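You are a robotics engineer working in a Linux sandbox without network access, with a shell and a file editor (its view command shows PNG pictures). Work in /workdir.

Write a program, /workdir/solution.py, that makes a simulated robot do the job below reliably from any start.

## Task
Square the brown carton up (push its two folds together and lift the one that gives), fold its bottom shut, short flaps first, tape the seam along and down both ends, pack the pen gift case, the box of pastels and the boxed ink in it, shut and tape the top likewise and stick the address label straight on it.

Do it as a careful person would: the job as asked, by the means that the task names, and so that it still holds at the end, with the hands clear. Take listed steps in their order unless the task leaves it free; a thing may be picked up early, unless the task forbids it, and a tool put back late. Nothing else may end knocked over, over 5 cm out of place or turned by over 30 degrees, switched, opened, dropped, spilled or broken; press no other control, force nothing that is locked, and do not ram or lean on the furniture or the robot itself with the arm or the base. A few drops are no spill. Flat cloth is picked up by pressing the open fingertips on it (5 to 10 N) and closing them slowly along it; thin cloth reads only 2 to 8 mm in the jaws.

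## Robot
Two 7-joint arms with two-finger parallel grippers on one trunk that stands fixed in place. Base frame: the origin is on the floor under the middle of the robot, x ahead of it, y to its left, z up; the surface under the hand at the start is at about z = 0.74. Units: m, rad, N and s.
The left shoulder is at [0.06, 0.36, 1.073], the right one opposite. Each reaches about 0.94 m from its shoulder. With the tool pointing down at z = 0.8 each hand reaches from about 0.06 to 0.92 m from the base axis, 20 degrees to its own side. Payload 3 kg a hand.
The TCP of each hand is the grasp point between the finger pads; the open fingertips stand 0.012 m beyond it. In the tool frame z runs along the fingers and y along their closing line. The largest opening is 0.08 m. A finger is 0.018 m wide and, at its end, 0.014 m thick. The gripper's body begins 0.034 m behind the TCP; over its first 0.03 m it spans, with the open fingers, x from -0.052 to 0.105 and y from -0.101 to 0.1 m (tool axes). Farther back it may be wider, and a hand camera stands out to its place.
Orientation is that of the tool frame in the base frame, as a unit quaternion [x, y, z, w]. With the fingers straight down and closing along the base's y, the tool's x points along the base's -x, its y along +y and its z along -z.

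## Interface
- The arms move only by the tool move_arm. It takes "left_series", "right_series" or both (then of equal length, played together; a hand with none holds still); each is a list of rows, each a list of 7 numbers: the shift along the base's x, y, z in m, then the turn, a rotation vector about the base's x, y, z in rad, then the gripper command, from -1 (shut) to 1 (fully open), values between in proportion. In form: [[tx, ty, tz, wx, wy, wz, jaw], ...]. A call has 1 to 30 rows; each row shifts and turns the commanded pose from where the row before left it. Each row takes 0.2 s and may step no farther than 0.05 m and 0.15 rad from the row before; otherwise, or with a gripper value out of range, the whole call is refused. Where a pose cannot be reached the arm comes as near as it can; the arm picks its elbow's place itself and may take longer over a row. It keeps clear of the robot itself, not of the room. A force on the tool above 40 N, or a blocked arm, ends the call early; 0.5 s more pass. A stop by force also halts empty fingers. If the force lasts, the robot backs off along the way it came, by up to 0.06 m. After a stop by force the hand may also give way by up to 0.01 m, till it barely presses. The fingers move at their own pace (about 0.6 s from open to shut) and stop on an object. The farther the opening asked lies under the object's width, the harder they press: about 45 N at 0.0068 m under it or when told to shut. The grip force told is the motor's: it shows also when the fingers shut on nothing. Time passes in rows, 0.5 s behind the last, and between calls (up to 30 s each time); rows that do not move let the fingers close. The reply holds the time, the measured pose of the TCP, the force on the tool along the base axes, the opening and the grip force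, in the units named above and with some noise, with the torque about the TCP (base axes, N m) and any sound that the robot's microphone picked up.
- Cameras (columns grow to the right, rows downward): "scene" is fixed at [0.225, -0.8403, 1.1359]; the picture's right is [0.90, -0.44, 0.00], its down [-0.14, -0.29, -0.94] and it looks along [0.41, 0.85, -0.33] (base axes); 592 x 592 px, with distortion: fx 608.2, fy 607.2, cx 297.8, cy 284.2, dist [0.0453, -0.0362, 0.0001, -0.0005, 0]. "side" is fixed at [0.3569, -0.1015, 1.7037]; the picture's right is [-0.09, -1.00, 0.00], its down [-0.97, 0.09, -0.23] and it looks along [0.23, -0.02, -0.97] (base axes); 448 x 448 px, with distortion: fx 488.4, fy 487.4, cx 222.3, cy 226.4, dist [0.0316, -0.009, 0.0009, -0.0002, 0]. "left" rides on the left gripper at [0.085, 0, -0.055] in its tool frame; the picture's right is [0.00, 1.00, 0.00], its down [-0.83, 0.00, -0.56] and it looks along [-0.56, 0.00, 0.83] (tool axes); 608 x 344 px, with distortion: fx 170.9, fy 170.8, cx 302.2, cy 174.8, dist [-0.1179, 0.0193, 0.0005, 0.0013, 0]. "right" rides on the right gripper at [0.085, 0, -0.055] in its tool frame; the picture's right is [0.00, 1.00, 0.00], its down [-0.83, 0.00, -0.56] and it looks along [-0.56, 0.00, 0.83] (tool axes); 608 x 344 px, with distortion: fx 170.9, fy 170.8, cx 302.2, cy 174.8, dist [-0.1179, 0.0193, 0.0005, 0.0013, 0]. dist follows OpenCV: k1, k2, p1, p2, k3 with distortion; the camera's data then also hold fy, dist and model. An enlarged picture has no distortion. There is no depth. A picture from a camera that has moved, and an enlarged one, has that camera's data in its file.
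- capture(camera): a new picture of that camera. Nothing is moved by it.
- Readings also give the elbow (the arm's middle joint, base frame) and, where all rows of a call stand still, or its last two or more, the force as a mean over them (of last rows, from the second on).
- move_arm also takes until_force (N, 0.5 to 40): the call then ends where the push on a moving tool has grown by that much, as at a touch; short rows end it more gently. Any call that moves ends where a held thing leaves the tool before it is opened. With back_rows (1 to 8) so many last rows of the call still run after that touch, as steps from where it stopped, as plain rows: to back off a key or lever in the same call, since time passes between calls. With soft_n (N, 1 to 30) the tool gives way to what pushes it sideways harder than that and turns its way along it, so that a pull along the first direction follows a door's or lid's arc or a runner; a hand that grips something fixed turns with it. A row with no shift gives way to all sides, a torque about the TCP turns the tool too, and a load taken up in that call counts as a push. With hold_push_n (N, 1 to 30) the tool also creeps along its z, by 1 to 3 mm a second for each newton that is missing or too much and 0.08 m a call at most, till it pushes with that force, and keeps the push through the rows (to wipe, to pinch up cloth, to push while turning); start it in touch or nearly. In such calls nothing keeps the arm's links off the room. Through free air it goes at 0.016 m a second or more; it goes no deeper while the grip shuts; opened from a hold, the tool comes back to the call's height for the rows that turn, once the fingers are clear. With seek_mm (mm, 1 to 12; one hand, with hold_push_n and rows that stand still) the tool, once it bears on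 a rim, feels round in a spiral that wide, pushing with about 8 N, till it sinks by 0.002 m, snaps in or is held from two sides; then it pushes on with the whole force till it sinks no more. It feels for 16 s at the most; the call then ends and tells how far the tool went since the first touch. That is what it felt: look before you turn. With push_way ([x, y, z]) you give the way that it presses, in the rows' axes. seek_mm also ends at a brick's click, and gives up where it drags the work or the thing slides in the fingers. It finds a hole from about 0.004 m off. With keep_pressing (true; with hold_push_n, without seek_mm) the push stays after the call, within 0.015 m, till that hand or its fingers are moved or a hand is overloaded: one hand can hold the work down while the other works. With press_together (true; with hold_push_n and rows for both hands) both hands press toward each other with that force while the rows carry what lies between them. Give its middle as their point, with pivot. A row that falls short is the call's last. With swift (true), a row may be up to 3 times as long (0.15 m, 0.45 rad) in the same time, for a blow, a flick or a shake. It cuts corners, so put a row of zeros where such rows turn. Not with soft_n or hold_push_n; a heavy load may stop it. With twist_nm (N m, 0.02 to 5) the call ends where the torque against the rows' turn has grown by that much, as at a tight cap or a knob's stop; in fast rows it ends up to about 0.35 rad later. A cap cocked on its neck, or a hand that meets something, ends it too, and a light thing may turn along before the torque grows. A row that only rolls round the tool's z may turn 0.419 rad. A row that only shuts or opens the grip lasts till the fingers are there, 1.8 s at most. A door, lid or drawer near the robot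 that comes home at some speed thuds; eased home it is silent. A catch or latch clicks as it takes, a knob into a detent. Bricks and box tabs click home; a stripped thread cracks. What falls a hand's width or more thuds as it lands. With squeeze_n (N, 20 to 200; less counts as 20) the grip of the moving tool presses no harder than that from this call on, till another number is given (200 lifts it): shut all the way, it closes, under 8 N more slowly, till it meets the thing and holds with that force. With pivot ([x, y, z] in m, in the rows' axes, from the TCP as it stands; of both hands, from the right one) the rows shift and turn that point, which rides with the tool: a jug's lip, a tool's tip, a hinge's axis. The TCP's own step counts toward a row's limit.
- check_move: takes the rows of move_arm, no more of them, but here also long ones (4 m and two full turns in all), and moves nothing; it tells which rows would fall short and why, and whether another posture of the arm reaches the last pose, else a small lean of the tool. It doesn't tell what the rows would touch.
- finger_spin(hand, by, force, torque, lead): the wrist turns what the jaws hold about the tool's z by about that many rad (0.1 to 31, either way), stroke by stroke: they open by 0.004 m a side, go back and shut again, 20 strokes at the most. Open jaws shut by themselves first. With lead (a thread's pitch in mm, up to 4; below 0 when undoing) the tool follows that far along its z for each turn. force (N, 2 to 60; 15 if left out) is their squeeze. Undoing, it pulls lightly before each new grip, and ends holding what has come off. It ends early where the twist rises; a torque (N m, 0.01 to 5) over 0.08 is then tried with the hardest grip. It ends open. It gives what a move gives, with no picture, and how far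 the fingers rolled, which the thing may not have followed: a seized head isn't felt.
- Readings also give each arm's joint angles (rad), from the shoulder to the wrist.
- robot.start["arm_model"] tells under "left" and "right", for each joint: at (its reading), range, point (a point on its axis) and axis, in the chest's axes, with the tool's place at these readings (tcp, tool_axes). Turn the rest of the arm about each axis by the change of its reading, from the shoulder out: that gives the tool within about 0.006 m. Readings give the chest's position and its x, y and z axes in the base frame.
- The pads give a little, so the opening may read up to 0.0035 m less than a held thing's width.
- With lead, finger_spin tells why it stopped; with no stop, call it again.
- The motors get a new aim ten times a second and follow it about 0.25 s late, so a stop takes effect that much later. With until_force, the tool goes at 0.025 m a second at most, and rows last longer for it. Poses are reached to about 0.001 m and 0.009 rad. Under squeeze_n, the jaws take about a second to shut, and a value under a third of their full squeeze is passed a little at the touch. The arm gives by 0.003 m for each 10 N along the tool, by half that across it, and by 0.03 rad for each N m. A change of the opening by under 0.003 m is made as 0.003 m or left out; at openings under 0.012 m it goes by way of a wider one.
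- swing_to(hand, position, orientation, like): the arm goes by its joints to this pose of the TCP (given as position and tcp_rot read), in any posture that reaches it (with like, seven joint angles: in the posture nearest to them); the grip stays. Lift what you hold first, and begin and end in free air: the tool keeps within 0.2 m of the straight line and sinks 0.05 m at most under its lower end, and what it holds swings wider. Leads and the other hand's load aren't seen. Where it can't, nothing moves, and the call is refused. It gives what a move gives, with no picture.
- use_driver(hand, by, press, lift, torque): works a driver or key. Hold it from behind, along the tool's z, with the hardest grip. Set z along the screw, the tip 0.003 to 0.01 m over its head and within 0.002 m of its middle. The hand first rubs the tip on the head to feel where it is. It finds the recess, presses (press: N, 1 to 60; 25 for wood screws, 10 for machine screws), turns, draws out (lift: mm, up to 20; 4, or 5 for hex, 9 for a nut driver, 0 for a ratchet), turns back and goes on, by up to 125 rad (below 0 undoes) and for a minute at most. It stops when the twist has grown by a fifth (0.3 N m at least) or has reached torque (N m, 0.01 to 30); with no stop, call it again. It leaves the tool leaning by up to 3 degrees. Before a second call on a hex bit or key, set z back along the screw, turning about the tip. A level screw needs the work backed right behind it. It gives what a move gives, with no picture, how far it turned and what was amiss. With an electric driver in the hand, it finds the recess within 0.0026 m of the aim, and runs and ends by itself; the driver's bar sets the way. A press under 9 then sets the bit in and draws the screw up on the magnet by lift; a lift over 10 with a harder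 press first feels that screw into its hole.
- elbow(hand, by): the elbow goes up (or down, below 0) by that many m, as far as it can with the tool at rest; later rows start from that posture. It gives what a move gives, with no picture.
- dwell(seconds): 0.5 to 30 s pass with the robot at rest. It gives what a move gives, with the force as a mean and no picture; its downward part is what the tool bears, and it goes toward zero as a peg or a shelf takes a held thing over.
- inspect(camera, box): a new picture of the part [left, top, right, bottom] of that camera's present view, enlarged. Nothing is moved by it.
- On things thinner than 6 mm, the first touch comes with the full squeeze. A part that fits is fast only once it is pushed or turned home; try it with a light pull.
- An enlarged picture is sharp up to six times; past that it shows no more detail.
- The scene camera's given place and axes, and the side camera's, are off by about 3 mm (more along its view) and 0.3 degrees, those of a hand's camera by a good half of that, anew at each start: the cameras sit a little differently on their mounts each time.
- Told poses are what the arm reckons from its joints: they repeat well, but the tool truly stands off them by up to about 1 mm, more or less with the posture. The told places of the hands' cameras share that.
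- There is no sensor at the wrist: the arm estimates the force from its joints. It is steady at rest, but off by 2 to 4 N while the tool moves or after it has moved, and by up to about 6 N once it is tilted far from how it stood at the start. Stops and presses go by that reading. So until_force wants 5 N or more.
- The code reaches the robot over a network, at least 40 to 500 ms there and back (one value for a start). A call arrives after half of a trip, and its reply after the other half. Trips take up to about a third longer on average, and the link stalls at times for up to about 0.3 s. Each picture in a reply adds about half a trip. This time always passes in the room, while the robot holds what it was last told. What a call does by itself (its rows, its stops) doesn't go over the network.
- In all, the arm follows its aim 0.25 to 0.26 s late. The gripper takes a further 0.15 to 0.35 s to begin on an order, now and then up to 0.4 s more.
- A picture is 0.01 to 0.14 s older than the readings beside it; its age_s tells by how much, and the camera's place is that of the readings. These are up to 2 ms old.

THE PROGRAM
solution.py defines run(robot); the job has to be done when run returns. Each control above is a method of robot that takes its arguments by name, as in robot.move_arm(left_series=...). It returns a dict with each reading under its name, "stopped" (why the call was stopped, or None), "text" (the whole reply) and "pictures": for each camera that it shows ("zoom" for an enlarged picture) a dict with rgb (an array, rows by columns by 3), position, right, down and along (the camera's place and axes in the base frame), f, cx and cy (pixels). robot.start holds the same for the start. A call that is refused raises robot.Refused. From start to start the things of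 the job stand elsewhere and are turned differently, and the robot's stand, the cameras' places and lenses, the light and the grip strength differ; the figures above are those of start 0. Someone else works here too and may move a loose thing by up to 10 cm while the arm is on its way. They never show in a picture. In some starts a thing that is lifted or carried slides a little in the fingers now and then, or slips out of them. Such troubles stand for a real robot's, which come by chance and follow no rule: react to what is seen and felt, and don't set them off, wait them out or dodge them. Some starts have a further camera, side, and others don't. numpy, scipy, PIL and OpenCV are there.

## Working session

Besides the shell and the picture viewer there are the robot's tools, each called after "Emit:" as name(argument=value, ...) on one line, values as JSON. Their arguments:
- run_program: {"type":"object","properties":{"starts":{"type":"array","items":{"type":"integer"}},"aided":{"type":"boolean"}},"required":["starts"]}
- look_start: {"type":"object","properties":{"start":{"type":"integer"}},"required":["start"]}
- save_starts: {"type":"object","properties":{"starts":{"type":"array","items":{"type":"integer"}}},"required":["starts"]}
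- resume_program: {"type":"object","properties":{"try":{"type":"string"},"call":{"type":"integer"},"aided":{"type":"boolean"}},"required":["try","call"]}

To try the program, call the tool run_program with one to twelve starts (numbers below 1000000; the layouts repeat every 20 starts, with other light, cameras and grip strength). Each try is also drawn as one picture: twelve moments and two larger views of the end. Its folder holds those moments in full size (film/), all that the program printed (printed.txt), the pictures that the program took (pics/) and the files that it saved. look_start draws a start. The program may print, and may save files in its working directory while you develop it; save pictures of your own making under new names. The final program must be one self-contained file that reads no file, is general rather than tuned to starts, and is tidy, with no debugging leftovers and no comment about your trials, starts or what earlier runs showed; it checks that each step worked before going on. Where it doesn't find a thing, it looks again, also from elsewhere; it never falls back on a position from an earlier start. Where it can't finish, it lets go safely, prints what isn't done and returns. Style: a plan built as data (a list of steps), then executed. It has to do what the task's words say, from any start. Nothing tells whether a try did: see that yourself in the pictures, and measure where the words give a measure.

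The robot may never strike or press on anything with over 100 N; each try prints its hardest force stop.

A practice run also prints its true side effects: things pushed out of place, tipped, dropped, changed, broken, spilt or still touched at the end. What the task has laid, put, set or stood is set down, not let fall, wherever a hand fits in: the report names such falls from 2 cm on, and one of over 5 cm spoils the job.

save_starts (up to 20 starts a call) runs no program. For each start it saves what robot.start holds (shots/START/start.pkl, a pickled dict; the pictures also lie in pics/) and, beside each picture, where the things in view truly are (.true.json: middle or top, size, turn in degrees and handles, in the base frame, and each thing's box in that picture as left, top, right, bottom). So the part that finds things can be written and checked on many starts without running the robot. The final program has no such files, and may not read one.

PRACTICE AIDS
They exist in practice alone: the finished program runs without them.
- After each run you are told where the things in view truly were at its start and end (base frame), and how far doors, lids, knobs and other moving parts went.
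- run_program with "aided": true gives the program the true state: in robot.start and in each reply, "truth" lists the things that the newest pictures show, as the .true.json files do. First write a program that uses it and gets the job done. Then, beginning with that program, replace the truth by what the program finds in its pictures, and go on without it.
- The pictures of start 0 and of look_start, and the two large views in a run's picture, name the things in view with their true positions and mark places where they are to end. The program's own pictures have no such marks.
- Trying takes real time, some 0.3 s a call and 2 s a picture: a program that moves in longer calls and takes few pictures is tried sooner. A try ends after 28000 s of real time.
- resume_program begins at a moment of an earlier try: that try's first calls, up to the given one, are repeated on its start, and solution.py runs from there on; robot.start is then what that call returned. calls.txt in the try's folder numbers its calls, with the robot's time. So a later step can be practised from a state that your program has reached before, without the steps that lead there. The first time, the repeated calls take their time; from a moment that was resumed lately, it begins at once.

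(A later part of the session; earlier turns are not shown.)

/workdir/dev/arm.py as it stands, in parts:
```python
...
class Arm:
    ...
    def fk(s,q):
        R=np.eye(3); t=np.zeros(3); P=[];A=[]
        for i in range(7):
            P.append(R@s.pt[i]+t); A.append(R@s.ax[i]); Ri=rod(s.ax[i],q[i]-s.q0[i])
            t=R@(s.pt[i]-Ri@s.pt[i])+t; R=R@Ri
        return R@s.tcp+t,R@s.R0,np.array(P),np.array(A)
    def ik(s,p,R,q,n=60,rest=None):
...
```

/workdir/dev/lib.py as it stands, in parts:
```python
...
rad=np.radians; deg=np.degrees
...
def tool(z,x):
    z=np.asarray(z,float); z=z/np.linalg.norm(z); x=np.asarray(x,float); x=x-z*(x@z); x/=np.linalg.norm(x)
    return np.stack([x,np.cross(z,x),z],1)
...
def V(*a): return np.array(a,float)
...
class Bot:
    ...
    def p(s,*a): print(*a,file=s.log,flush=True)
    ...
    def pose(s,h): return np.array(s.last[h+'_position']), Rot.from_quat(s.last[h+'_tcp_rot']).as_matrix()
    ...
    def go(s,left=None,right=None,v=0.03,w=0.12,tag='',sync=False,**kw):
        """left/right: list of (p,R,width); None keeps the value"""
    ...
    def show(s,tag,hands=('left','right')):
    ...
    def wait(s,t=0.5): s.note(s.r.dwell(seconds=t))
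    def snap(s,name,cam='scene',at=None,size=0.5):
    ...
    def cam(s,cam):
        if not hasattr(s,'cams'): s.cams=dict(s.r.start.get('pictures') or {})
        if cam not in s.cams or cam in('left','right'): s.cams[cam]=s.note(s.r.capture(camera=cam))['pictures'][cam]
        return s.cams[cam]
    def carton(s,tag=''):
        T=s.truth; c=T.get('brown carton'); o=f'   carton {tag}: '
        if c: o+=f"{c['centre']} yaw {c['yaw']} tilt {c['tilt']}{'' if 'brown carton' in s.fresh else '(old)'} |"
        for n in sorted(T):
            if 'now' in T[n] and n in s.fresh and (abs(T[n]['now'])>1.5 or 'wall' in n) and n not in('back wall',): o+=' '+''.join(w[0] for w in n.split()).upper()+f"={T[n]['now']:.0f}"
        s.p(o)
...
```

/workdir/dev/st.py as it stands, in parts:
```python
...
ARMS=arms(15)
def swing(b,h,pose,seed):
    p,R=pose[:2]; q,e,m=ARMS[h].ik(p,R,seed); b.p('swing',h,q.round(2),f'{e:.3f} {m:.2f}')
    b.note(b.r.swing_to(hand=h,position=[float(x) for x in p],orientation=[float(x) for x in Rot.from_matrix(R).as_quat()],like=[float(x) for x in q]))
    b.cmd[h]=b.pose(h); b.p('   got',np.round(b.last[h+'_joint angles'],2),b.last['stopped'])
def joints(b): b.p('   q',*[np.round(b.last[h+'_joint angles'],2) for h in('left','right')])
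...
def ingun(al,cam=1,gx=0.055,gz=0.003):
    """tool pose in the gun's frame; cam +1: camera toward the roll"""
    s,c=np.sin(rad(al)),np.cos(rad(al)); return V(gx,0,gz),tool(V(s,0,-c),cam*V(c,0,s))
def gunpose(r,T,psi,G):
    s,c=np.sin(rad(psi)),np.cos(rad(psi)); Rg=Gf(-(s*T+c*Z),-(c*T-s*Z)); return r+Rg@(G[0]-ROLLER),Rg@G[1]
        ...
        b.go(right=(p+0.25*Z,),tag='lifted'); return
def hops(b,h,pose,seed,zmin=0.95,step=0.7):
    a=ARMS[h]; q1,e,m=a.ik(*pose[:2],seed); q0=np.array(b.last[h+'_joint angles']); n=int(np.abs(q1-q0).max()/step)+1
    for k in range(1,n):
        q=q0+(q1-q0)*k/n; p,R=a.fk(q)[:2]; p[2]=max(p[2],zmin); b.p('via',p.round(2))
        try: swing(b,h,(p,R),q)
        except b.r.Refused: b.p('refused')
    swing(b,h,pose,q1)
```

Emit:
resume_program(try="036_start15", call=97, aided=true)

```text
start 15: the program ran to its end; ended at 294 s after 16 calls; force stops 0; side effects: parcel back bottom is still touched; parcel front bottom is still touched; parcel gun is still touched; picture: runs/044_start15/film.png
truly, at the start (base frame, m): brown carton middle [0.477, -0.254, 0.742], turned -92.0 degrees; pen gift case middle [0.391, 0.054, 0.753], turned -81.0 degrees; brown carton inside top [0.435, -0.253, 0.813], turned -92.0 degrees; box of pastels middle [0.493, 0.088, 0.752], turned -50.0 degrees; boxed ink middle [0.499, -0.033, 0.766], turned 167.0 degrees; address label middle [0.676, 0.021, 0.815], turned -76.0 degrees; brown carton back top flap middle [0.555, -0.398, 0.751], turned to 0.0 degrees (shut 90.0, open 0.0); brown carton right top flap middle [0.55, -0.432, 0.744], turned to -0.0 degrees (shut 90.0, open 0.0); brown carton back wall middle [0.471, -0.394, 0.751], turned to 178.0 degrees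 (shut 90.0, open 0.0); brown carton right wall middle [0.47, -0.429, 0.744], turned to 2.0 degrees (shut 90.0, open 0.0); blue tape gun middle [0.609, -0.6, 0.769], turned 2.0 degrees; label feeder middle [0.702, 0.027, 0.777], turned -76.0 degrees; brown carton back bottom flap middle [0.388, -0.391, 0.751], turned to 0.0 degrees (shut 90.0, open 0.0); brown carton right bottom flap middle [0.39, -0.426, 0.744], turned to -0.0 degrees (shut 90.0, open 0.0); brown carton front top flap middle [0.561, -0.258, 0.742], turned to 0.0 degrees (shut 90.0, open 0.0); carton leaflet middle [0.791, -0.285, 0.873], turned -90.0 degrees
truly, at the end (base frame, m): brown carton middle [0.387, -0.32, 0.859], turned -90.0 degrees; pen gift case middle [0.391, 0.054, 0.753], turned -81.0 degrees; brown carton inside top [0.459, -0.32, 0.901], turned -90.0 degrees; box of pastels middle [0.493, 0.088, 0.752], turned -50.0 degrees; boxed ink middle [0.498, -0.029, 0.766], turned 168.0 degrees; address label middle [0.676, 0.021, 0.815], turned -76.0 degrees; brown carton left bottom flap middle [0.458, -0.249, 0.902], turned to 91.5 degrees (shut 90.0, open 0.0); blue tape gun middle [0.583, -0.634, 1.097], turned 14.0 degrees; brown carton front bottom flap middle [0.423, -0.32, 0.909], turned to 86.5 degrees (shut 90.0, open 0.0); brown carton back bottom flap middle [0.495, -0.321, 0.909], turned to 86.2 degrees (shut 90.0, open 0.0); brown carton left wall middle [0.458, -0.214, 0.859], turned to 89.0 degrees (shut 90.0, open 0.0); brown carton back wall middle [0.531, -0.321, 0.859], turned to 91.0 degrees (shut 90.0, open 0.0); brown carton right bottom flap middle [0.46, -0.392, 0.902], turned to 92.1 degrees (shut 90.0, open 0.0); brown carton left top flap middle [0.458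, -0.214, 0.779], turned to 0.0 degrees (shut 90.0, open 0.0); brown carton back top flap middle [0.53, -0.321, 0.775], turned to 1.6 degrees (shut 90.0, open 0.0); brown carton front top flap middle [0.387, -0.32, 0.775], turned to 0.3 degrees (shut 90.0, open 0.0)
truly, parts that move: brown carton back top flap turns from 90 (shut) to 0 (open) degrees: 0 at the start, 0 to 1.6 on the way, 1.6 at the end; brown carton right top flap turns from 90 (shut) to 0 (open) degrees: -0 at the start, -0 to -0 on the way, -0 at the end; brown carton back wall turns from 90 (shut) to 0 (open) degrees: 178 at the start, 91 to 178 on the way, 91 at the end; brown carton right wall turns from 90 (shut) to 0 (open) degrees: 2 at the start, 2 to 88.9 on the way, 88.9 at the end; brown carton back bottom flap turns from 90 (shut) to 0 (open) degrees: 0 at the start, 0 to 90.4 on the way, 86.2 at the end; brown carton right bottom flap turns from 90 (shut) to 0 (open) degrees: -0 at the start, -0 to 92.1 on the way, 92.1 at the end; brown carton front top flap turns from 90 (shut) to 0 (open) degrees: 0 at the start, 0 to 0.5 on the way, 0.3 at the end; brown carton left bottom flap turns from 90 (shut) to 0 (open) degrees: 91.5 at the start, 91.5 to 91.5 on the way, 91.5 at the end
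```

```bash
cd /workdir; dev/see 3 0.8
```

```text
/workdir/runs/044_start15
[266]  |R 544,-549,1077 e-1,-1,0 0d F-1,2,-1
gun [ 0.516 -0.621  0.769] 2.0
[272] gun |R 540,-621,822 e-1,0,-2 0d F0,1,0
[274]  |R 571,-619,772 e0,0,0 0d F0,1,2
[277] grip |R 571,-619,772 e0,0,0 0d F-1,2,1 o21.9/42
[280]  |R 570,-620,821 e0,0,0 0d F-1,1,-2 o0.0/32 STOP row 5 (right hand): the held thing left the tool
gun [ 0.508 -0.658  0.769] 14.0
[282] gun |R 532,-651,824 e0,1,0 0d F0,1,-1
[284]  |R 562,-645,772 e0,0,0 0d F0,1,2
[287] grip |R 561,-644,772 e0,0,0 0d F-1,2,2 o21.9/42
[289]  |R 561,-645,821 e0,0,-1 1d F0,2,-6 o22.1/42
[291] lifted |R 561,-645,1022 e0,0,0 0d F0,1,-7 o22.1/42
[293]  |R 550,-660,1100 e-1,0,0 0d F0,2,-6 o22.1/42
via [ 0.45 -0.57  1.08]
swing right [-1.19 -0.05  0.42  2.13  0.58  1.6  -2.42] 0.000 0.90
ABORT loat(x) for x in p],orientation=[float(x) for x in Rot.from_matrix(R).as_quat()],like=[float(x) for x in q]))
           ~~~~~~~~~~~~^^^^^^^^^^^^^^^^^^^^^^^^^^^^^^^^^^^^^^^^^^^^^^^^^^^^^^^^^^^^^^^^^^^^^^^^^^^^^^^^^^^^^^^^^^^^^^^^^^^^^^^^^^^^^^^^^^^^^^^^^^^^^^^
           ~~~~~~~~~~~~^^
Refused: it found no way there; nothing moved
```

View /workdir/tmp/v.png

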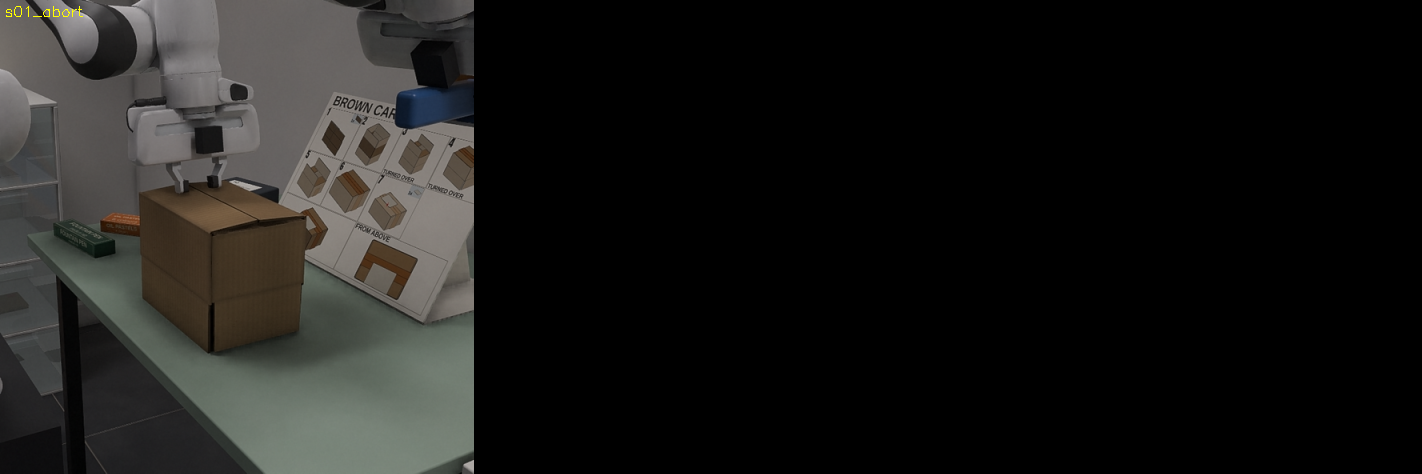

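```bash
cd /workdir; tail -8 runs/044_start15/calls.txt; python - <<'E'
s=open('dev/st.py').read()
a=s.index('def hops')
s=s[:a]+'''def hops(b,h,pose,seed,zmin=0.95,step=0.7):
    a=ARMS[h]; q1,e,m=a.ik(*pose[:2],seed); q0=np.array(b.last[h+'_joint angles']); n=int(np.abs(q1-q0).max()/step)+1
    for k in range(1,n):
        q=q0+(q1-q0)*k/n; p,R=a.fk(q)[:2]; p[2]=max(p[2],zmin); b.p('via',p.round(2))
        try: swing(b,h,(p,R),q)
        except b.r.Refused: b.p('refused')
    swing(b,h,pose,q1)
'''
open('dev/st.py','w').write(s)
E
cat > solution.py <<'E'
import sys; sys.path.insert(0,'/workdir/dev')
from st import *
@guard
def run(b):
    M=V(0.459,-0.32,0.859); u=V(0.01,-1,0); G=ingun(30); T=-u; top=M[2]+0.0496
    P=lambda a,z,psi:gunpose(V(M[0],M[1],top)+a*T+z*Z,T,psi,G)
    joints(b)
    hops(b,'right',P(-0.2,0.06,-50),V(-0.8,0.1,0,2.6,1.7,1.2,-1.7),1.08); joints(b)
    b.show('hopped'); b.cam('left'); b.carton()
    if b.last['right_opening']<0.01: raise Abort
    b.go(left=(b.cmd['left'][0]-0.005*Z,),tag='re'); b.cam('left'); b.carton()
    b.go(right=P(-0.135,-0.055,-50),v=0.015); b.snap('pre',at=M+0.12*u,size=0.35)
    b.go(right=P(-0.11,-0.055,-50),v=0.002,until_force=5,tag='touch')
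    a=(b.cmd['right'][0]-P(0,-0.055,-50)[0])@T; b.p('a',a)
    b.go(right=P(a+0.003,-0.055,-50),tag='press'); b.wait(1); b.carton()
    b.go(right=P(a+0.003,-0.03,-50),v=0.004,tag='up')
    b.go(right=P(a+0.003,-0.003,-50),v=0.004,tag='up'); b.snap('up',at=M+0.12*u,size=0.25); b.carton()
    b.go(right=[P(-0.108-0.0095*np.cos(t),0.0095*np.sin(t),-50+deg(t)/3) for t in rad(V(20,45,70,90))],v=0.003,w=0.05,tag='corner')
    b.go(right=P(-0.07,0.0095,-20),v=0.004,tag='seam'); b.snap('seam',at=M+0.1*u+0.03*Z,size=0.25); b.carton(); joints(b)
    b.p([ (k,b.truth[k]) for k in b.truth if 'tape' in k])
E
```

```text
105 279.9 s capture
106 281.8 s move_arm
107 283.8 s move_arm
108 286.7 s move_arm
109 288.6 s move_arm
110 290.9 s move_arm
111 293.0 s move_arm
112 293.8 s inspect
```

Emit:
resume_program(try="044_start15", call=111, aided=true)

```text
start 15: the program ran to its end; ended at 332 s after 20 calls; force stops 0; side effects: parcel back bottom is still touched; parcel front bottom is still touched; parcel gun is still touched; picture: runs/045_start15/film.png
truly, at the start (base frame, m): brown carton middle [0.477, -0.254, 0.742], turned -92.0 degrees; pen gift case middle [0.391, 0.054, 0.753], turned -81.0 degrees; brown carton inside top [0.435, -0.253, 0.813], turned -92.0 degrees; box of pastels middle [0.493, 0.088, 0.752], turned -50.0 degrees; boxed ink middle [0.499, -0.033, 0.766], turned 167.0 degrees; address label middle [0.676, 0.021, 0.815], turned -76.0 degrees; brown carton back top flap middle [0.555, -0.398, 0.751], turned to 0.0 degrees (shut 90.0, open 0.0); brown carton right top flap middle [0.55, -0.432, 0.744], turned to -0.0 degrees (shut 90.0, open 0.0); brown carton back wall middle [0.471, -0.394, 0.751], turned to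 178.0 degrees (shut 90.0, open 0.0); brown carton right wall middle [0.47, -0.429, 0.744], turned to 2.0 degrees (shut 90.0, open 0.0); blue tape gun middle [0.609, -0.6, 0.769], turned 2.0 degrees; label feeder middle [0.702, 0.027, 0.777], turned -76.0 degrees; brown carton back bottom flap middle [0.388, -0.391, 0.751], turned to 0.0 degrees (shut 90.0, open 0.0); brown carton right bottom flap middle [0.39, -0.426, 0.744], turned to -0.0 degrees (shut 90.0, open 0.0); brown carton front top flap middle [0.561, -0.258, 0.742], turned to 0.0 degrees (shut 90.0, open 0.0); carton leaflet middle [0.791, -0.285, 0.873], turned -90.0 degrees
truly, at the end (base frame, m): brown carton middle [0.389, -0.286, 0.859], turned -89.0 degrees; pen gift case middle [0.391, 0.054, 0.753], turned -81.0 degrees; brown carton inside top [0.461, -0.285, 0.901], turned -89.0 degrees; box of pastels middle [0.493, 0.088, 0.752], turned -50.0 degrees; boxed ink middle [0.498, -0.029, 0.766], turned 168.0 degrees; address label middle [0.676, 0.021, 0.815], turned -76.0 degrees; brown carton front bottom flap middle [0.425, -0.285, 0.908], turned to 87.9 degrees (shut 90.0, open 0.0); brown carton back bottom flap middle [0.497, -0.284, 0.909], turned to 87.8 degrees (shut 90.0, open 0.0); brown carton left bottom flap middle [0.459, -0.214, 0.902], turned to 91.4 degrees (shut 90.0, open 0.0); blue tape gun middle [0.462, -0.491, 1.032], turned 92.0 degrees; brown carton right bottom flap middle [0.463, -0.356, 0.902], turned to 92.5 degrees (shut 90.0, open 0.0); brown carton back wall middle [0.533, -0.283, 0.859], turned to 90.2 degrees (shut 90.0, open 0.0); brown carton left wall middle [0.458, -0.178, 0.859], turned to 89.8 degrees (shut 90.0, open 0.0); brown carton right wall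 middle [0.464, -0.392, 0.859], turned to 89.8 degrees (shut 90.0, open 0.0); brown carton left top flap middle [0.458, -0.178, 0.779], turned to 0.0 degrees (shut 90.0, open 0.0); brown carton back top flap middle [0.532, -0.283, 0.775], turned to 1.2 degrees (shut 90.0, open 0.0)
truly, parts that move: brown carton back top flap turns from 90 (shut) to 0 (open) degrees: 0 at the start, 0 to 2 on the way, 1.2 at the end; brown carton right top flap turns from 90 (shut) to 0 (open) degrees: -0 at the start, -0 to -0 on the way, -0 at the end; brown carton back wall turns from 90 (shut) to 0 (open) degrees: 178 at the start, 90.2 to 178 on the way, 90.2 at the end; brown carton right wall turns from 90 (shut) to 0 (open) degrees: 2 at the start, 2 to 89.8 on the way, 89.8 at the end; brown carton back bottom flap turns from 90 (shut) to 0 (open) degrees: 0 at the start, 0 to 90.4 on the way, 87.8 at the end; brown carton right bottom flap turns from 90 (shut) to 0 (open) degrees: -0 at the start, -0 to 92.5 on the way, 92.5 at the end; brown carton front top flap turns from 90 (shut) to 0 (open) degrees: 0 at the start, -0.2 to 0.5 on the way, 0.3 at the end; brown carton left bottom flap turns from 90 (shut) to 0 (open) degrees: 91.5 at the start, 91.4 to 91.5 on the way, 91.4 at the end
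```

```bash
cd /workdir; dev/see 3 0.8
```

```text
/workdir/runs/045_start15
   q [ 0.79  0.69  0.25  1.5  -0.11  0.84 -0.52] [-2.17  0.92  1.76  2.18 -0.76  0.85 -3.48]
via [ 0.51 -0.58  1.08]
swing right [-2.09  0.79  1.72  2.08 -0.28  1.31 -2.73] 0.000 0.77
   got [-2.08  0.83  1.72  2.07 -0.3   1.32 -2.71] None
via [ 0.45 -0.57  1.08]
swing right [-1.19 -0.05  0.42  2.13  0.58  1.61 -2.42] 0.000 0.91
refused
via [ 0.44 -0.61  1.08]
swing right [-1.06 -0.1   0.15  2.26  0.85  1.46 -1.66] 0.000 0.78
   got [-1.05 -0.1   0.14  2.26  0.85  1.45 -1.67] None
swing right [-0.9  -0.05 -0.1   2.41  1.43  1.24 -1.37] 0.000 0.63
   got [-1.07 -0.05  0.07  2.41  1.43  1.24 -1.38] None
   q [ 0.79  0.69  0.25  1.5  -0.11  0.84 -0.52] [-1.07 -0.05  0.07  2.41  1.43  1.24 -1.38]
[302] hopped |L 459,-260,922 e0,0,0 0d F0,2,12 |R 459,-680,1055 e0,0,0 0d F0,2,-6 o22.1/41
   carton : [0.387, -0.32, 0.859] yaw -89.0 tilt 90 | BBF=90 BTF=2 FBF=90 LBF=92 LW=89 RBF=92
[304] re |L 459,-260,922 e0,0,5 0d F-1,4,19
   carton : [0.387, -0.32, 0.859] yaw -89.0 tilt 90 | BBF=90 BTF=2 FBF=90 LBF=92 LW=89 RBF=92
[307]  |R 459,-616,940 e0,0,0 0d F0,3,-6 o22.1/42
[310] touch |R 459,-604,940 e0,0,0 0d F0,-1,-6 o22.1/42 STOP row 9 (right hand): F changed by as much as was 
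a -0.12357681261361331
[311] press |R 459,-603,940 e0,-1,0 1d F0,-4,-5 o22.1/42
   carton : [0.388, -0.32, 0.859] yaw -89.0 tilt 90 | BBF=86 BTF=2 FBF=87 LBF=92 LW=89 RBF=92
[316] up |R 459,-603,965 e1,-1,0 1d F-1,-2,-8 o22.1/42 heard:rip
[318] up |R 459,-603,992 e0,-1,0 1d F0,-2,-7 o22.1/42 heard:rip
   carton : [0.388, -0.32, 0.859] yaw -89.0 tilt 90 | BBF=87 BTF=2 FBF=87 LBF=92 LW=89 RBF=92
[328] corner |R 459,-526,1076 e1,-2,3 0d F2,-6,2 o22.1/42
[331] seam |R 458,-489,1079 e1,-3,5 1d F2,-11,6 o22.1/42
   carton : [0.389, -0.286, 0.859] yaw -89.0 tilt 90 | BBF=88 FBF=88 LBF=91 LW=90 RBF=92 RW=90
   q [ 0.79  0.69  0.25  1.5  -0.11  0.85 -0.52] [-0.79 -0.68  0.37  2.86  1.79  0.74 -1.6 ]
[('blue tape gun', {'name': 'blue tape gun', 'centre': [0.462, -0.491, 1.032], 'size': [0.307, 0.125, 0.058], 'yaw': 92.0, 'tilt': 90, 'foot_top_z': [0.866, 1.197], 'handles': [[0.463, -0.505, 1.126]]})]
```

View /workdir/tmp/v.png

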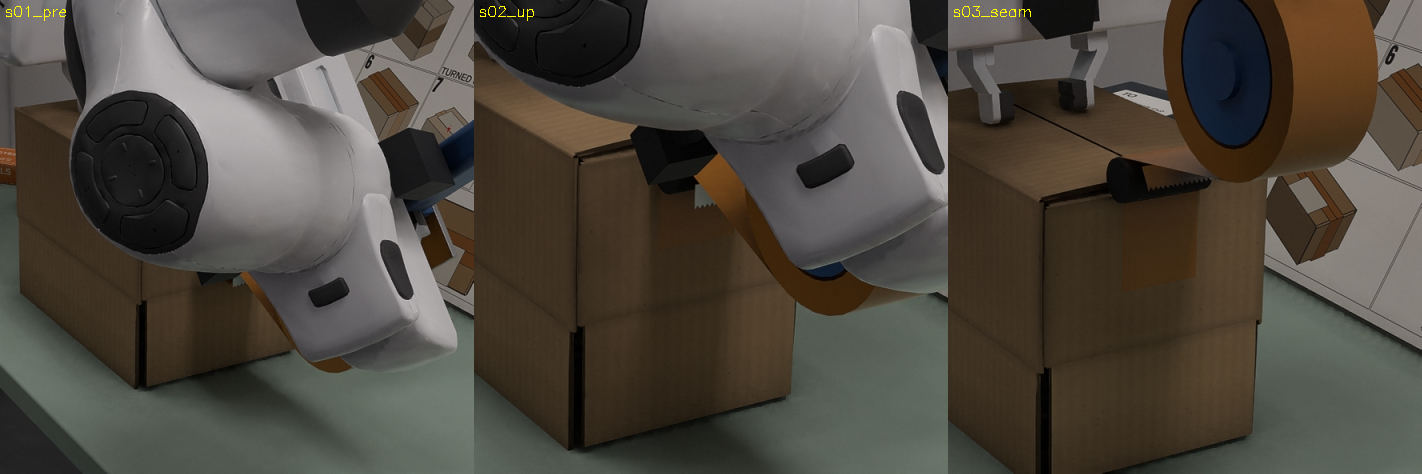

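```bash
cd /workdir; tail -21 runs/045_start15/calls.txt | tr '\n' ';'; cat > solution.py <<'E'
import sys; sys.path.insert(0,'/workdir/dev')
from st import *
@guard
def run(b):
    M=V(0.459,-0.32,0.859); u=V(0.01,-1,0); G=ingun(30); T=-u; top=M[2]+0.0496
    P=lambda a,z,psi:gunpose(V(M[0],M[1],top)+a*T+z*Z,T,psi,G)
    b.go(left=(b.cmd['left'][0]-0.006*Z,),v=0.003,tag='re'); b.cam('left'); b.carton()
    L=(None,)
    b.go(right=P(-0.122,0.02,-45),left=L,v=0.004,tag='high'); b.snap('up',at=M+0.12*u+0.03*Z,size=0.25)
    b.go(right=P(-0.09,0.022,-25),left=L,v=0.004,w=0.05,tag='over'); b.snap('over',at=M+0.1*u+0.03*Z,size=0.25)
    b.go(right=P(-0.09,0.010,-25),left=L,v=0.003,tag='down'); b.carton()
    b.go(right=P(-0.06,0.010,-20),left=L,v=0.004,tag='seam'); b.carton()
    b.go(right=P(-0.02,0.010,-20),left=L,v=0.004,tag='seam'); b.snap('seam',at=M+0.06*u+0.03*Z,size=0.25); b.carton(); joints(b)
    b.go(left=(b.cmd['left'][0]+0.02*Z,),right=L,v=0.003,tag='let'); b.snap('let',at=M+0.03*Z,size=0.3); b.carton()
    b.go(left=(b.cmd['left'][0]+0.1*Z+0.25*Y,),right=L,tag='away')
    b.go(right=P(0.02,0.010,-20),v=0.004,tag='seam'); b.snap('seam',at=M+0.03*Z,size=0.3); b.carton()
    b.go(right=P(0.06,0.010,-20),v=0.004,tag='seam'); b.snap('seam',at=M+0.03*Z,size=0.3); b.carton(); joints(b)
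    b.p([k for k in b.truth])
E
```

```text
110 290.5 s move_arm;111 292.6 s move_arm;112 293.0 s capture;113 295.3 s swing_to;114 300.0 s swing_to;115 301.8 s swing_to;116 302.2 s capture;117 303.5 s move_arm;118 303.8 s capture;119 306.7 s move_arm;120 307.1 s inspect;121 310.1 s move_arm;122 311.3 s move_arm;123 313.2 s dwell;124 315.6 s move_arm;125 317.9 s move_arm;126 318.2 s inspect;127 325.5 s move_arm;128 328.5 s move_arm;129 331.4 s move_arm;130 331.8 s inspect;
```

Emit:
resume_program(try="045_start15", call=126, aided=true)

```text
start 15: the program ran to its end; ended at 352 s after 18 calls; force stops 0; side effects: parcel gun is still touched; picture: runs/046_start15/film.png
truly, at the start (base frame, m): brown carton middle [0.477, -0.254, 0.742], turned -92.0 degrees; pen gift case middle [0.391, 0.054, 0.753], turned -81.0 degrees; brown carton inside top [0.435, -0.253, 0.813], turned -92.0 degrees; box of pastels middle [0.493, 0.088, 0.752], turned -50.0 degrees; boxed ink middle [0.499, -0.033, 0.766], turned 167.0 degrees; address label middle [0.676, 0.021, 0.815], turned -76.0 degrees; brown carton back top flap middle [0.555, -0.398, 0.751], turned to 0.0 degrees (shut 90.0, open 0.0); brown carton right top flap middle [0.55, -0.432, 0.744], turned to -0.0 degrees (shut 90.0, open 0.0); brown carton back wall middle [0.471, -0.394, 0.751], turned to 178.0 degrees (shut 90.0, open 0.0); brown carton right wall middle [0.47, -0.429, 0.744], turned to 2.0 degrees (shut 90.0, open 0.0); blue tape gun middle [0.609, -0.6, 0.769], turned 2.0 degrees; label feeder middle [0.702, 0.027, 0.777], turned -76.0 degrees; brown carton back bottom flap middle [0.388, -0.391, 0.751], turned to 0.0 degrees (shut 90.0, open 0.0); brown carton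 right bottom flap middle [0.39, -0.426, 0.744], turned to -0.0 degrees (shut 90.0, open 0.0); brown carton front top flap middle [0.561, -0.258, 0.742], turned to 0.0 degrees (shut 90.0, open 0.0); carton leaflet middle [0.791, -0.285, 0.873], turned -90.0 degrees
truly, at the end (base frame, m): brown carton middle [0.387, -0.32, 0.859], turned -89.0 degrees; pen gift case middle [0.391, 0.054, 0.753], turned -81.0 degrees; brown carton inside top [0.459, -0.319, 0.901], turned -89.0 degrees; box of pastels middle [0.493, 0.088, 0.752], turned -50.0 degrees; boxed ink middle [0.498, -0.029, 0.766], turned 168.0 degrees; address label middle [0.676, 0.021, 0.815], turned -76.0 degrees; blue tape gun middle [0.463, -0.353, 1.03], turned 91.0 degrees; brown carton back bottom flap middle [0.495, -0.321, 0.907], turned to 90.5 degrees (shut 90.0, open 0.0); brown carton front bottom flap middle [0.423, -0.32, 0.907], turned to 90.4 degrees (shut 90.0, open 0.0); brown carton right bottom flap middle [0.46, -0.391, 0.902], turned to 92.1 degrees (shut 90.0, open 0.0); brown carton left bottom flap middle [0.458, -0.249, 0.902], turned to 91.6 degrees (shut 90.0, open 0.0); brown carton right wall middle [0.46, -0.427, 0.859], turned to 89.0 degrees (shut 90.0, open 0.0); brown carton back wall middle [0.531, -0.32, 0.859], turned to 91.0 degrees (shut 90.0, open 0.0); brown carton left wall middle [0.458, -0.213, 0.859], turned to 89.0 degrees (shut 90.0, open 0.0); brown carton right top flap middle [0.46, -0.427, 0.779], turned to -0.0 degrees (shut 90.0, open 0.0); brown carton back top flap middle [0.53, -0.32, 0.775], turned to 1.3 degrees (shut 90.0, open 0.0)
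truly, parts that move: brown carton back top flap turns from 90 (shut) to 0 (open) degrees: 0 at the start, 0 to 2.4 on the way, 1.3 at the end; brown carton right top flap turns from 90 (shut) to 0 (open) degrees: -0 at the start, -0 to -0 on the way, -0 at the end; brown carton back wall turns from 90 (shut) to 0 (open) degrees: 178 at the start, 90.9 to 178 on the way, 91 at the end; brown carton right wall turns from 90 (shut) to 0 (open) degrees: 2 at the start, 2 to 89 on the way, 89 at the end; brown carton back bottom flap turns from 90 (shut) to 0 (open) degrees: 0 at the start, 0 to 90.5 on the way, 90.5 at the end; brown carton right bottom flap turns from 90 (shut) to 0 (open) degrees: -0 at the start, -0 to 92.1 on the way, 92.1 at the end; brown carton front top flap turns from 90 (shut) to 0 (open) degrees: 0 at the start, -0.3 to 0.3 on the way, -0.2 at the end; brown carton left bottom flap turns from 90 (shut) to 0 (open) degrees: 91.5 at the start, 91.5 to 91.6 on the way, 91.6 at the end
```

```bash
cd /workdir; dev/see 3 0.8
```

```text
/workdir/runs/046_start15
[320] re |L 460,-260,922 e0,0,3 0d F-1,2,10
   carton : [0.388, -0.32, 0.859] yaw -89.0 tilt 90 | BBF=90 BTF=2 FBF=90 LBF=92 LW=89 RBF=92
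[323] high |L 461,-260,922 e1,0,3 0d F0,1,9 |R 459,-593,1029 e0,2,0 1d F1,3,-6 o22.1/42
[329] over |L 461,-260,922 e1,0,3 0d F0,1,9 |R 458,-518,1077 e0,2,0 1d F0,1,-5 o22.1/42
[332] down |L 461,-260,922 e1,0,3 0d F0,2,10 |R 459,-518,1068 e1,1,3 3d F1,-1,6 o22.1/42 heard:rip
   carton : [0.389, -0.32, 0.859] yaw -89.0 tilt 90 | BBF=90 BTF=2 FBF=90 LBF=92 LW=89 RBF=92
[335] seam |L 461,-260,922 e1,0,3 0d F0,1,9 |R 458,-475,1077 e1,1,3 3d F2,-1,6 o22.1/41 heard:rip, rip
   carton : [0.388, -0.32, 0.859] yaw -89.0 tilt 90 | BBF=90 BTF=2 FBF=90 LBF=92 LW=89 RBF=92
[338] seam |L 460,-260,922 e1,0,3 0d F0,1,9 |R 458,-435,1077 e1,1,3 3d F2,1,6 o22.1/42 heard:rip
   carton : [0.388, -0.32, 0.859] yaw -89.0 tilt 90 | BBF=90 BTF=2 FBF=90 LBF=92 LW=89 RBF=92
   q [ 0.79  0.7   0.25  1.5  -0.11  0.84 -0.52] [-0.68 -0.77  0.46  2.92  1.9   0.69 -1.5 ]
[341] let |L 460,-260,936 e1,0,-3 0d F1,1,-2 |R 459,-435,1077 e2,1,3 3d F0,1,7 o22.1/42
   carton : [0.388, -0.32, 0.859] yaw -89.0 tilt 90 | BBF=90 BTF=2 FBF=90 LBF=92 LW=89 RBF=92 RW=89
[344] away |L 460,-10,1035 e0,0,-4 0d F-1,2,-3 |R 459,-435,1077 e2,1,3 3d F1,1,6 o22.1/41
[348] seam |R 459,-395,1076 e2,1,2 3d F1,0,5 o22.1/42 heard:rip
   carton : [0.387, -0.32, 0.859] yaw -89.0 tilt 90 | BBF=90 FBF=90 LBF=92 LW=89 RBF=92 RW=89
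[351] seam |R 459,-355,1076 e2,1,2 3d F0,0,7 o22.1/42 heard:rip
   carton : [0.387, -0.32, 0.859] yaw -89.0 tilt 90 | BBF=90 FBF=90 LBF=92 LW=89 RBF=92 RW=89
   q [ 0.46 -0.02  0.26  2.21  0.14  0.85 -0.93] [-0.53 -0.86  0.65  2.93  2.11  0.54 -1.39]
['brown carton', 'pen gift case', 'inside', 'box of pastels', 'boxed ink', 'address label', 'left bottom flap', 'blue tape gun', 'front bottom flap', 'back bottom flap', 'left wall', 'back wall', 'right bottom flap', 'left top flap', 'back top flap', 'front to
```

View /workdir/tmp/v.png

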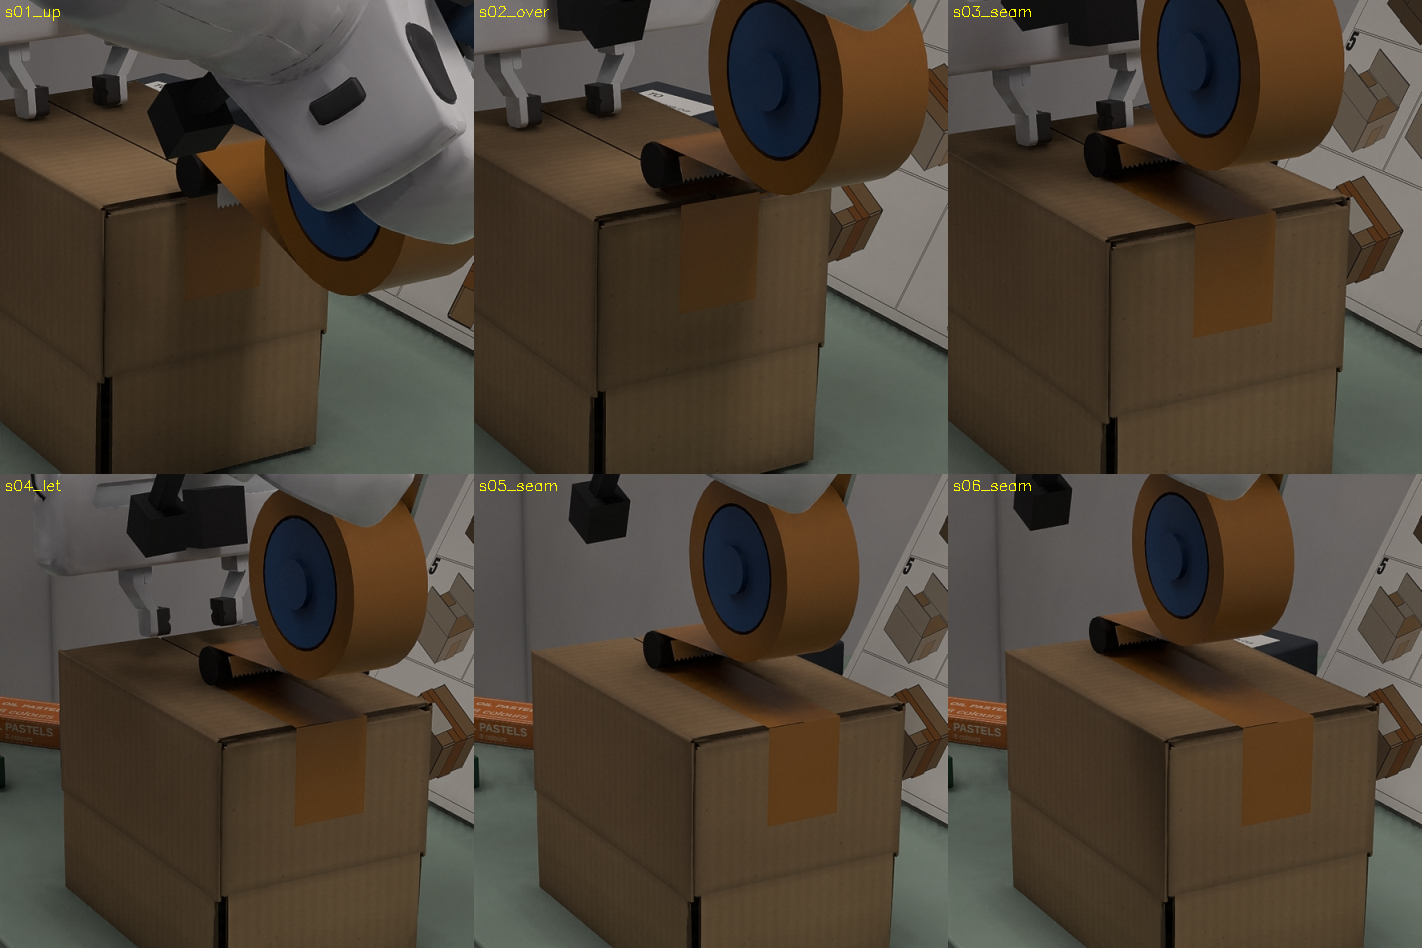

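```bash
cd /workdir; tail -3 runs/046_start15/calls.txt | tr '\n' ';'; cat > solution.py <<'E'
import sys; sys.path.insert(0,'/workdir/dev')
from st import *
@guard
def run(b):
    M=V(0.459,-0.32,0.859); u=V(0.01,-1,0); G=ingun(30); T=-u; top=M[2]+0.0496
    P=lambda a,z,psi:gunpose(V(M[0],M[1],top)+a*T+z*Z,T,psi,G)
    E=V(M[0],M[1],top)+0.13*T
    c=V(0.62,-0.08,0.93); d=E-c; d/=np.linalg.norm(d)
    R=tool(V(0,0,-1)+0.5*d,-d); b.go(left=(c-R@V(0.085,0,-0.055),R),right=(None,),tag='look')
    def sn(n): b.snap(n,'left',at=E,size=0.22); b.carton()
    b.go(right=P(0.10,0.010,-20),v=0.004,tag='seam'); sn('end')
    b.go(right=[P(0.112,0.016,-20),P(0.15,0.016,-20)],v=0.004,tag='past'); sn('past')
    b.go(right=P(0.18,0.016,-20),v=0.004,tag='past'); sn('past2'); joints(b)
    b.go(right=P(0.18,0.0,-20),v=0.004,tag='low'); sn('low')
    b.go(right=P(0.183,-0.012,-20),v=0.004,tag='low'); sn('low2')
    b.go(right=P(0.20,-0.024,-20),v=0.004,tag='low'); sn('low3'); b.wait(2); sn('rest'); b.snap('sc',at=E,size=0.35)
E
```

```text
142 348.0 s inspect;143 351.4 s move_arm;144 351.8 s inspect;
```

Emit:
resume_program(try="046_start15", call=144, aided=true)

```text
start 15: the program ran to its end; ended at 371 s after 13 calls; force stops 2, the hardest at 43 N; side effects: parcel gun is still touched; picture: runs/047_start15/film.png
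truly, at the start (base frame, m): brown carton middle [0.477, -0.254, 0.742], turned -92.0 degrees; pen gift case middle [0.391, 0.054, 0.753], turned -81.0 degrees; brown carton inside top [0.435, -0.253, 0.813], turned -92.0 degrees; box of pastels middle [0.493, 0.088, 0.752], turned -50.0 degrees; boxed ink middle [0.499, -0.033, 0.766], turned 167.0 degrees; address label middle [0.676, 0.021, 0.815], turned -76.0 degrees; brown carton back top flap middle [0.555, -0.398, 0.751], turned to 0.0 degrees (shut 90.0, open 0.0); brown carton right top flap middle [0.55, -0.432, 0.744], turned to -0.0 degrees (shut 90.0, open 0.0); brown carton back wall middle [0.471, -0.394, 0.751], turned to 178.0 degrees (shut 90.0, open 0.0); brown carton right wall middle [0.47, -0.429, 0.744], turned to 2.0 degrees (shut 90.0, open 0.0); blue tape gun middle [0.609, -0.6, 0.769], turned 2.0 degrees; label feeder middle [0.702, 0.027, 0.777], turned -76.0 degrees; brown carton back bottom flap middle [0.388, -0.391, 0.751], turned to 0.0 degrees (shut 90.0, open 0.0); brown carton right bottom flap middle [0.39, -0.426, 0.744], turned to -0.0 degrees (shut 90.0, open 0.0); brown carton front top flap middle [0.561, -0.258, 0.742], turned to 0.0 degrees (shut 90.0, open 0.0); carton leaflet middle [0.791, -0.285, 0.873], turned -90.0 degrees
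truly, at the end (base frame, m): brown carton middle [0.382, -0.305, 0.869], turned -91.0 degrees; pen gift case middle [0.391, 0.054, 0.753], turned -81.0 degrees; brown carton inside top [0.454, -0.302, 0.911], turned -91.0 degrees; box of pastels middle [0.493, 0.088, 0.752], turned -50.0 degrees; boxed ink middle [0.498, -0.029, 0.766], turned 168.0 degrees; address label middle [0.676, 0.021, 0.815], turned -76.0 degrees; blue tape gun middle [0.46, -0.205, 0.998], turned 87.0 degrees; brown carton left wall middle [0.456, -0.201, 0.858], turned to 89.1 degrees (shut 90.0, open 0.0); brown carton left bottom flap middle [0.455, -0.232, 0.898], turned to 102.4 degrees (shut 90.0, open 0.0); brown carton back bottom flap middle [0.49, -0.304, 0.917], turned to 90.8 degrees (shut 90.0, open 0.0); brown carton left top flap middle [0.456, -0.21, 0.778], turned to -0.0 degrees (shut 90.0, open 0.0); brown carton back wall middle [0.526, -0.31, 0.869], turned to 90.9 degrees (shut 90.0, open 0.0); brown carton front bottom flap middle [0.418, -0.301, 0.916], turned to 91.1 degrees (shut 90.0, open 0.0); brown carton back top flap middle [0.526, -0.319, 0.786], turned to -1.1 degrees (shut 90.0, open 0.0); brown carton right bottom flap middle [0.453, -0.375, 0.915], turned to 99.0 degrees (shut 90.0, open 0.0); brown carton front top flap middle [0.384, -0.314, 0.786], turned to 2.7 degrees (shut 90.0, open 0.0)
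truly, parts that move: brown carton back top flap turns from 90 (shut) to 0 (open) degrees: 0 at the start, -1.2 to 1.5 on the way, -1.1 at the end; brown carton right top flap turns from 90 (shut) to 0 (open) degrees: -0 at the start, -0 to -0 on the way, -0 at the end; brown carton back wall turns from 90 (shut) to 0 (open) degrees: 178 at the start, 90.9 to 178 on the way, 90.9 at the end; brown carton right wall turns from 90 (shut) to 0 (open) degrees: 2 at the start, 2 to 89.1 on the way, 89.1 at the end; brown carton back bottom flap turns from 90 (shut) to 0 (open) degrees: 0 at the start, 0 to 91.2 on the way, 90.8 at the end; brown carton right bottom flap turns from 90 (shut) to 0 (open) degrees: -0 at the start, -0 to 105.9 on the way, 99 at the end; brown carton front top flap turns from 90 (shut) to 0 (open) degrees: 0 at the start, -0.5 to 2.7 on the way, 2.7 at the end; brown carton left bottom flap turns from 90 (shut) to 0 (open) degrees: 91.5 at the start, 91.5 to 102.5 on the way, 102.4 at the end
```

```bash
cd /workdir; dev/see 4 0.6
```

```text
/workdir/runs/047_start15
[355] look |L 537,-137,917 e0,-1,1 0d F0,-1,-1 |R 456,-371,1088 e-1,0,0 0d F1,0,5 o26.8/42
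[359] seam |R 456,-314,1085 e0,2,11 2d F1,-3,34 o28.1/42
   carton : [0.383, -0.318, 0.859] yaw -91.0 tilt 90 | BBF=91 FBF=91 LBF=102 LW=89 RBF=99 RW=89
[364] past |R 456,-264,1089 e0,2,9 1d F1,0,29 o27.1/42
   carton : [0.383, -0.301, 0.872] yaw -91.0 tilt 90 | BBF=91 FBF=91 LBF=102 LW=89 RBF=99 RW=89
[368] past |R 456,-232,1090 e1,4,10 1d F1,4,29 o25.5/42
   carton : [0.383, -0.284, 0.881] yaw -91.0 tilt 90 | BBF=91 FBF=91 LBF=102 LW=89 RBF=99 RW=89
   q [ 0.41  0.7   0.38  1.51  0.21  1.09 -1.94] [-0.38 -0.87  0.96  2.79  2.29  0.24 -1.23]
[370] low |R 456,-229,1092 e0,0,0 0d F1,2,10 o22.8/42 STOP row 3 (right hand): F passed its limit at 43 N (
ABORT 
```

View /workdir/tmp/v.png

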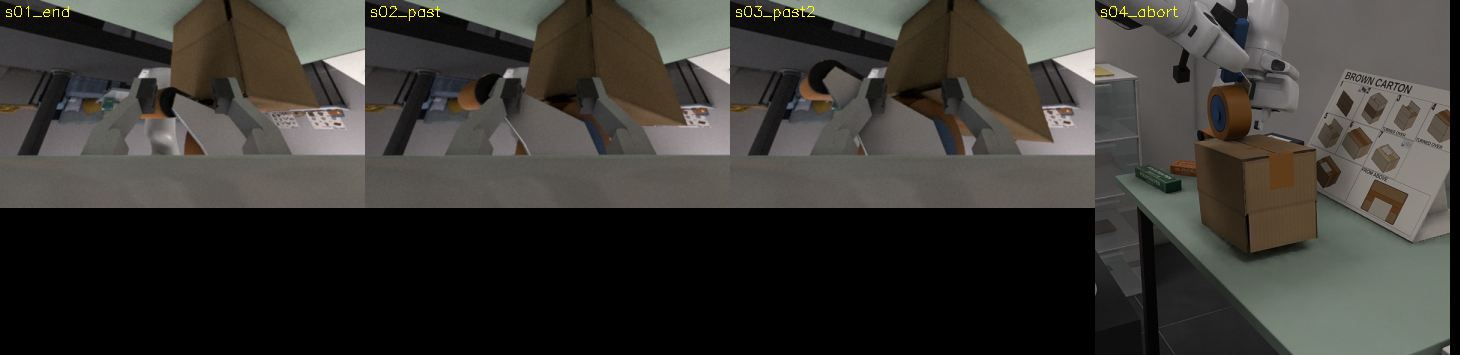

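```bash
cd /workdir; python - <<'E'
s=open('solution.py').read()
s=s.replace("c=V(0.62,-0.08,0.93); d=E-c; d/=np.linalg.norm(d)\n    R=tool(V(0,0,-1)+0.5*d,-d); b.go(left=(c-R@V(0.085,0,-0.055),R),right=(None,),tag='look')",
"c=V(0.62,0.02,0.94); d=E-c; d/=np.linalg.norm(d)\n    R=tool(V(0,0,-1)+0.3*d,-d); b.go(left=[(V(.6,.08,1.03),R),(c-R@V(0.085,0,-0.055),R)],right=(None,),tag='look')")
s=s.replace("R=tool(V(0,0,-1)+0.3*d,-d)","R=tool(V(0,0,-1)+0.5*d,-d)")
open('solution.py','w').write(s)
E
python - <<'E'
import sys; sys.path.insert(0,'/workdir/dev')
from lib import *
E=V(0.459,-0.19,0.909); c=V(0.62,0.02,0.94); d=E-c; d/=np.linalg.norm(d); R=tool(V(0,0,-1)+0.5*d,-d); print(c-R@V(0.085,0,-0.055),R@V(-.56,0,.83),d)
E
```

```text
[ 0.559  -0.0596  0.9263] [-0.523  -0.6822 -0.5135] [-0.6043 -0.7882 -0.1164]
```

Emit:
resume_program(try="046_start15", call=144, aided=true)

```text
start 15: the program ran to its end; ended at 372 s after 13 calls; force stops 1, the hardest at 44 N; side effects: parcel gun is still touched; parcel does not stay where it was left; picture: runs/048_start15/film.png
truly, at the start (base frame, m): brown carton middle [0.477, -0.254, 0.742], turned -92.0 degrees; pen gift case middle [0.391, 0.054, 0.753], turned -81.0 degrees; brown carton inside top [0.435, -0.253, 0.813], turned -92.0 degrees; box of pastels middle [0.493, 0.088, 0.752], turned -50.0 degrees; boxed ink middle [0.499, -0.033, 0.766], turned 167.0 degrees; address label middle [0.676, 0.021, 0.815], turned -76.0 degrees; brown carton back top flap middle [0.555, -0.398, 0.751], turned to 0.0 degrees (shut 90.0, open 0.0); brown carton right top flap middle [0.55, -0.432, 0.744], turned to -0.0 degrees (shut 90.0, open 0.0); brown carton back wall middle [0.471, -0.394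, 0.751], turned to 178.0 degrees (shut 90.0, open 0.0); brown carton right wall middle [0.47, -0.429, 0.744], turned to 2.0 degrees (shut 90.0, open 0.0); blue tape gun middle [0.609, -0.6, 0.769], turned 2.0 degrees; label feeder middle [0.702, 0.027, 0.777], turned -76.0 degrees; brown carton back bottom flap middle [0.388, -0.391, 0.751], turned to 0.0 degrees (shut 90.0, open 0.0); brown carton right bottom flap middle [0.39, -0.426, 0.744], turned to -0.0 degrees (shut 90.0, open 0.0); brown carton front top flap middle [0.561, -0.258, 0.742], turned to 0.0 degrees (shut 90.0, open 0.0); carton leaflet middle [0.791, -0.285, 0.873], turned -90.0 degrees
truly, at the end (base frame, m): brown carton middle [0.383, -0.307, 0.867], turned -91.0 degrees; pen gift case middle [0.391, 0.054, 0.753], turned -81.0 degrees; brown carton inside top [0.454, -0.306, 0.909], turned -91.0 degrees; box of pastels middle [0.493, 0.088, 0.752], turned -50.0 degrees; boxed ink middle [0.498, -0.029, 0.766], turned 168.0 degrees; address label middle [0.676, 0.021, 0.815], turned -76.0 degrees; blue tape gun middle [0.46, -0.211, 1.0], turned 86.0 degrees; brown carton left wall middle [0.457, -0.204, 0.858], turned to 89.1 degrees (shut 90.0, open 0.0); brown carton front bottom flap middle [0.418, -0.304, 0.914], turned to 91.3 degrees (shut 90.0, open 0.0); brown carton back bottom flap middle [0.491, -0.308, 0.915], turned to 90.9 degrees (shut 90.0, open 0.0); brown carton left bottom flap middle [0.456, -0.235, 0.895], turned to 105.8 degrees (shut 90.0, open 0.0); label feeder middle [0.702, 0.027, 0.777], turned -76.0 degrees; brown carton left top flap middle [0.457, -0.21, 0.778], turned to 0.0 degrees (shut 90.0, open 0.0); brown carton right bottom flap middle [0.453, -0.378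, 0.911], turned to 101.0 degrees (shut 90.0, open 0.0); brown carton back wall middle [0.526, -0.313, 0.867], turned to 90.9 degrees (shut 90.0, open 0.0); brown carton right wall middle [0.452, -0.417, 0.876], turned to 89.1 degrees (shut 90.0, open 0.0)
truly, parts that move: brown carton back top flap turns from 90 (shut) to 0 (open) degrees: 0 at the start, 0 to 1.5 on the way, 1.5 at the end; brown carton right top flap turns from 90 (shut) to 0 (open) degrees: -0 at the start, -0 to -0 on the way, -0 at the end; brown carton back wall turns from 90 (shut) to 0 (open) degrees: 178 at the start, 90.9 to 178 on the way, 90.9 at the end; brown carton right wall turns from 90 (shut) to 0 (open) degrees: 2 at the start, 2 to 89.1 on the way, 89.1 at the end; brown carton back bottom flap turns from 90 (shut) to 0 (open) degrees: 0 at the start, 0 to 90.9 on the way, 90.9 at the end; brown carton right bottom flap turns from 90 (shut) to 0 (open) degrees: -0 at the start, -0 to 101 on the way, 101 at the end; brown carton front top flap turns from 90 (shut) to 0 (open) degrees: 0 at the start, 0 to 0 on the way, 0 at the end; brown carton front bottom flap turns from 90 (shut) to 0 (open) degrees: 90.9 at the start, 90.9 to 91.3 on the way, 91.3 at the end
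```

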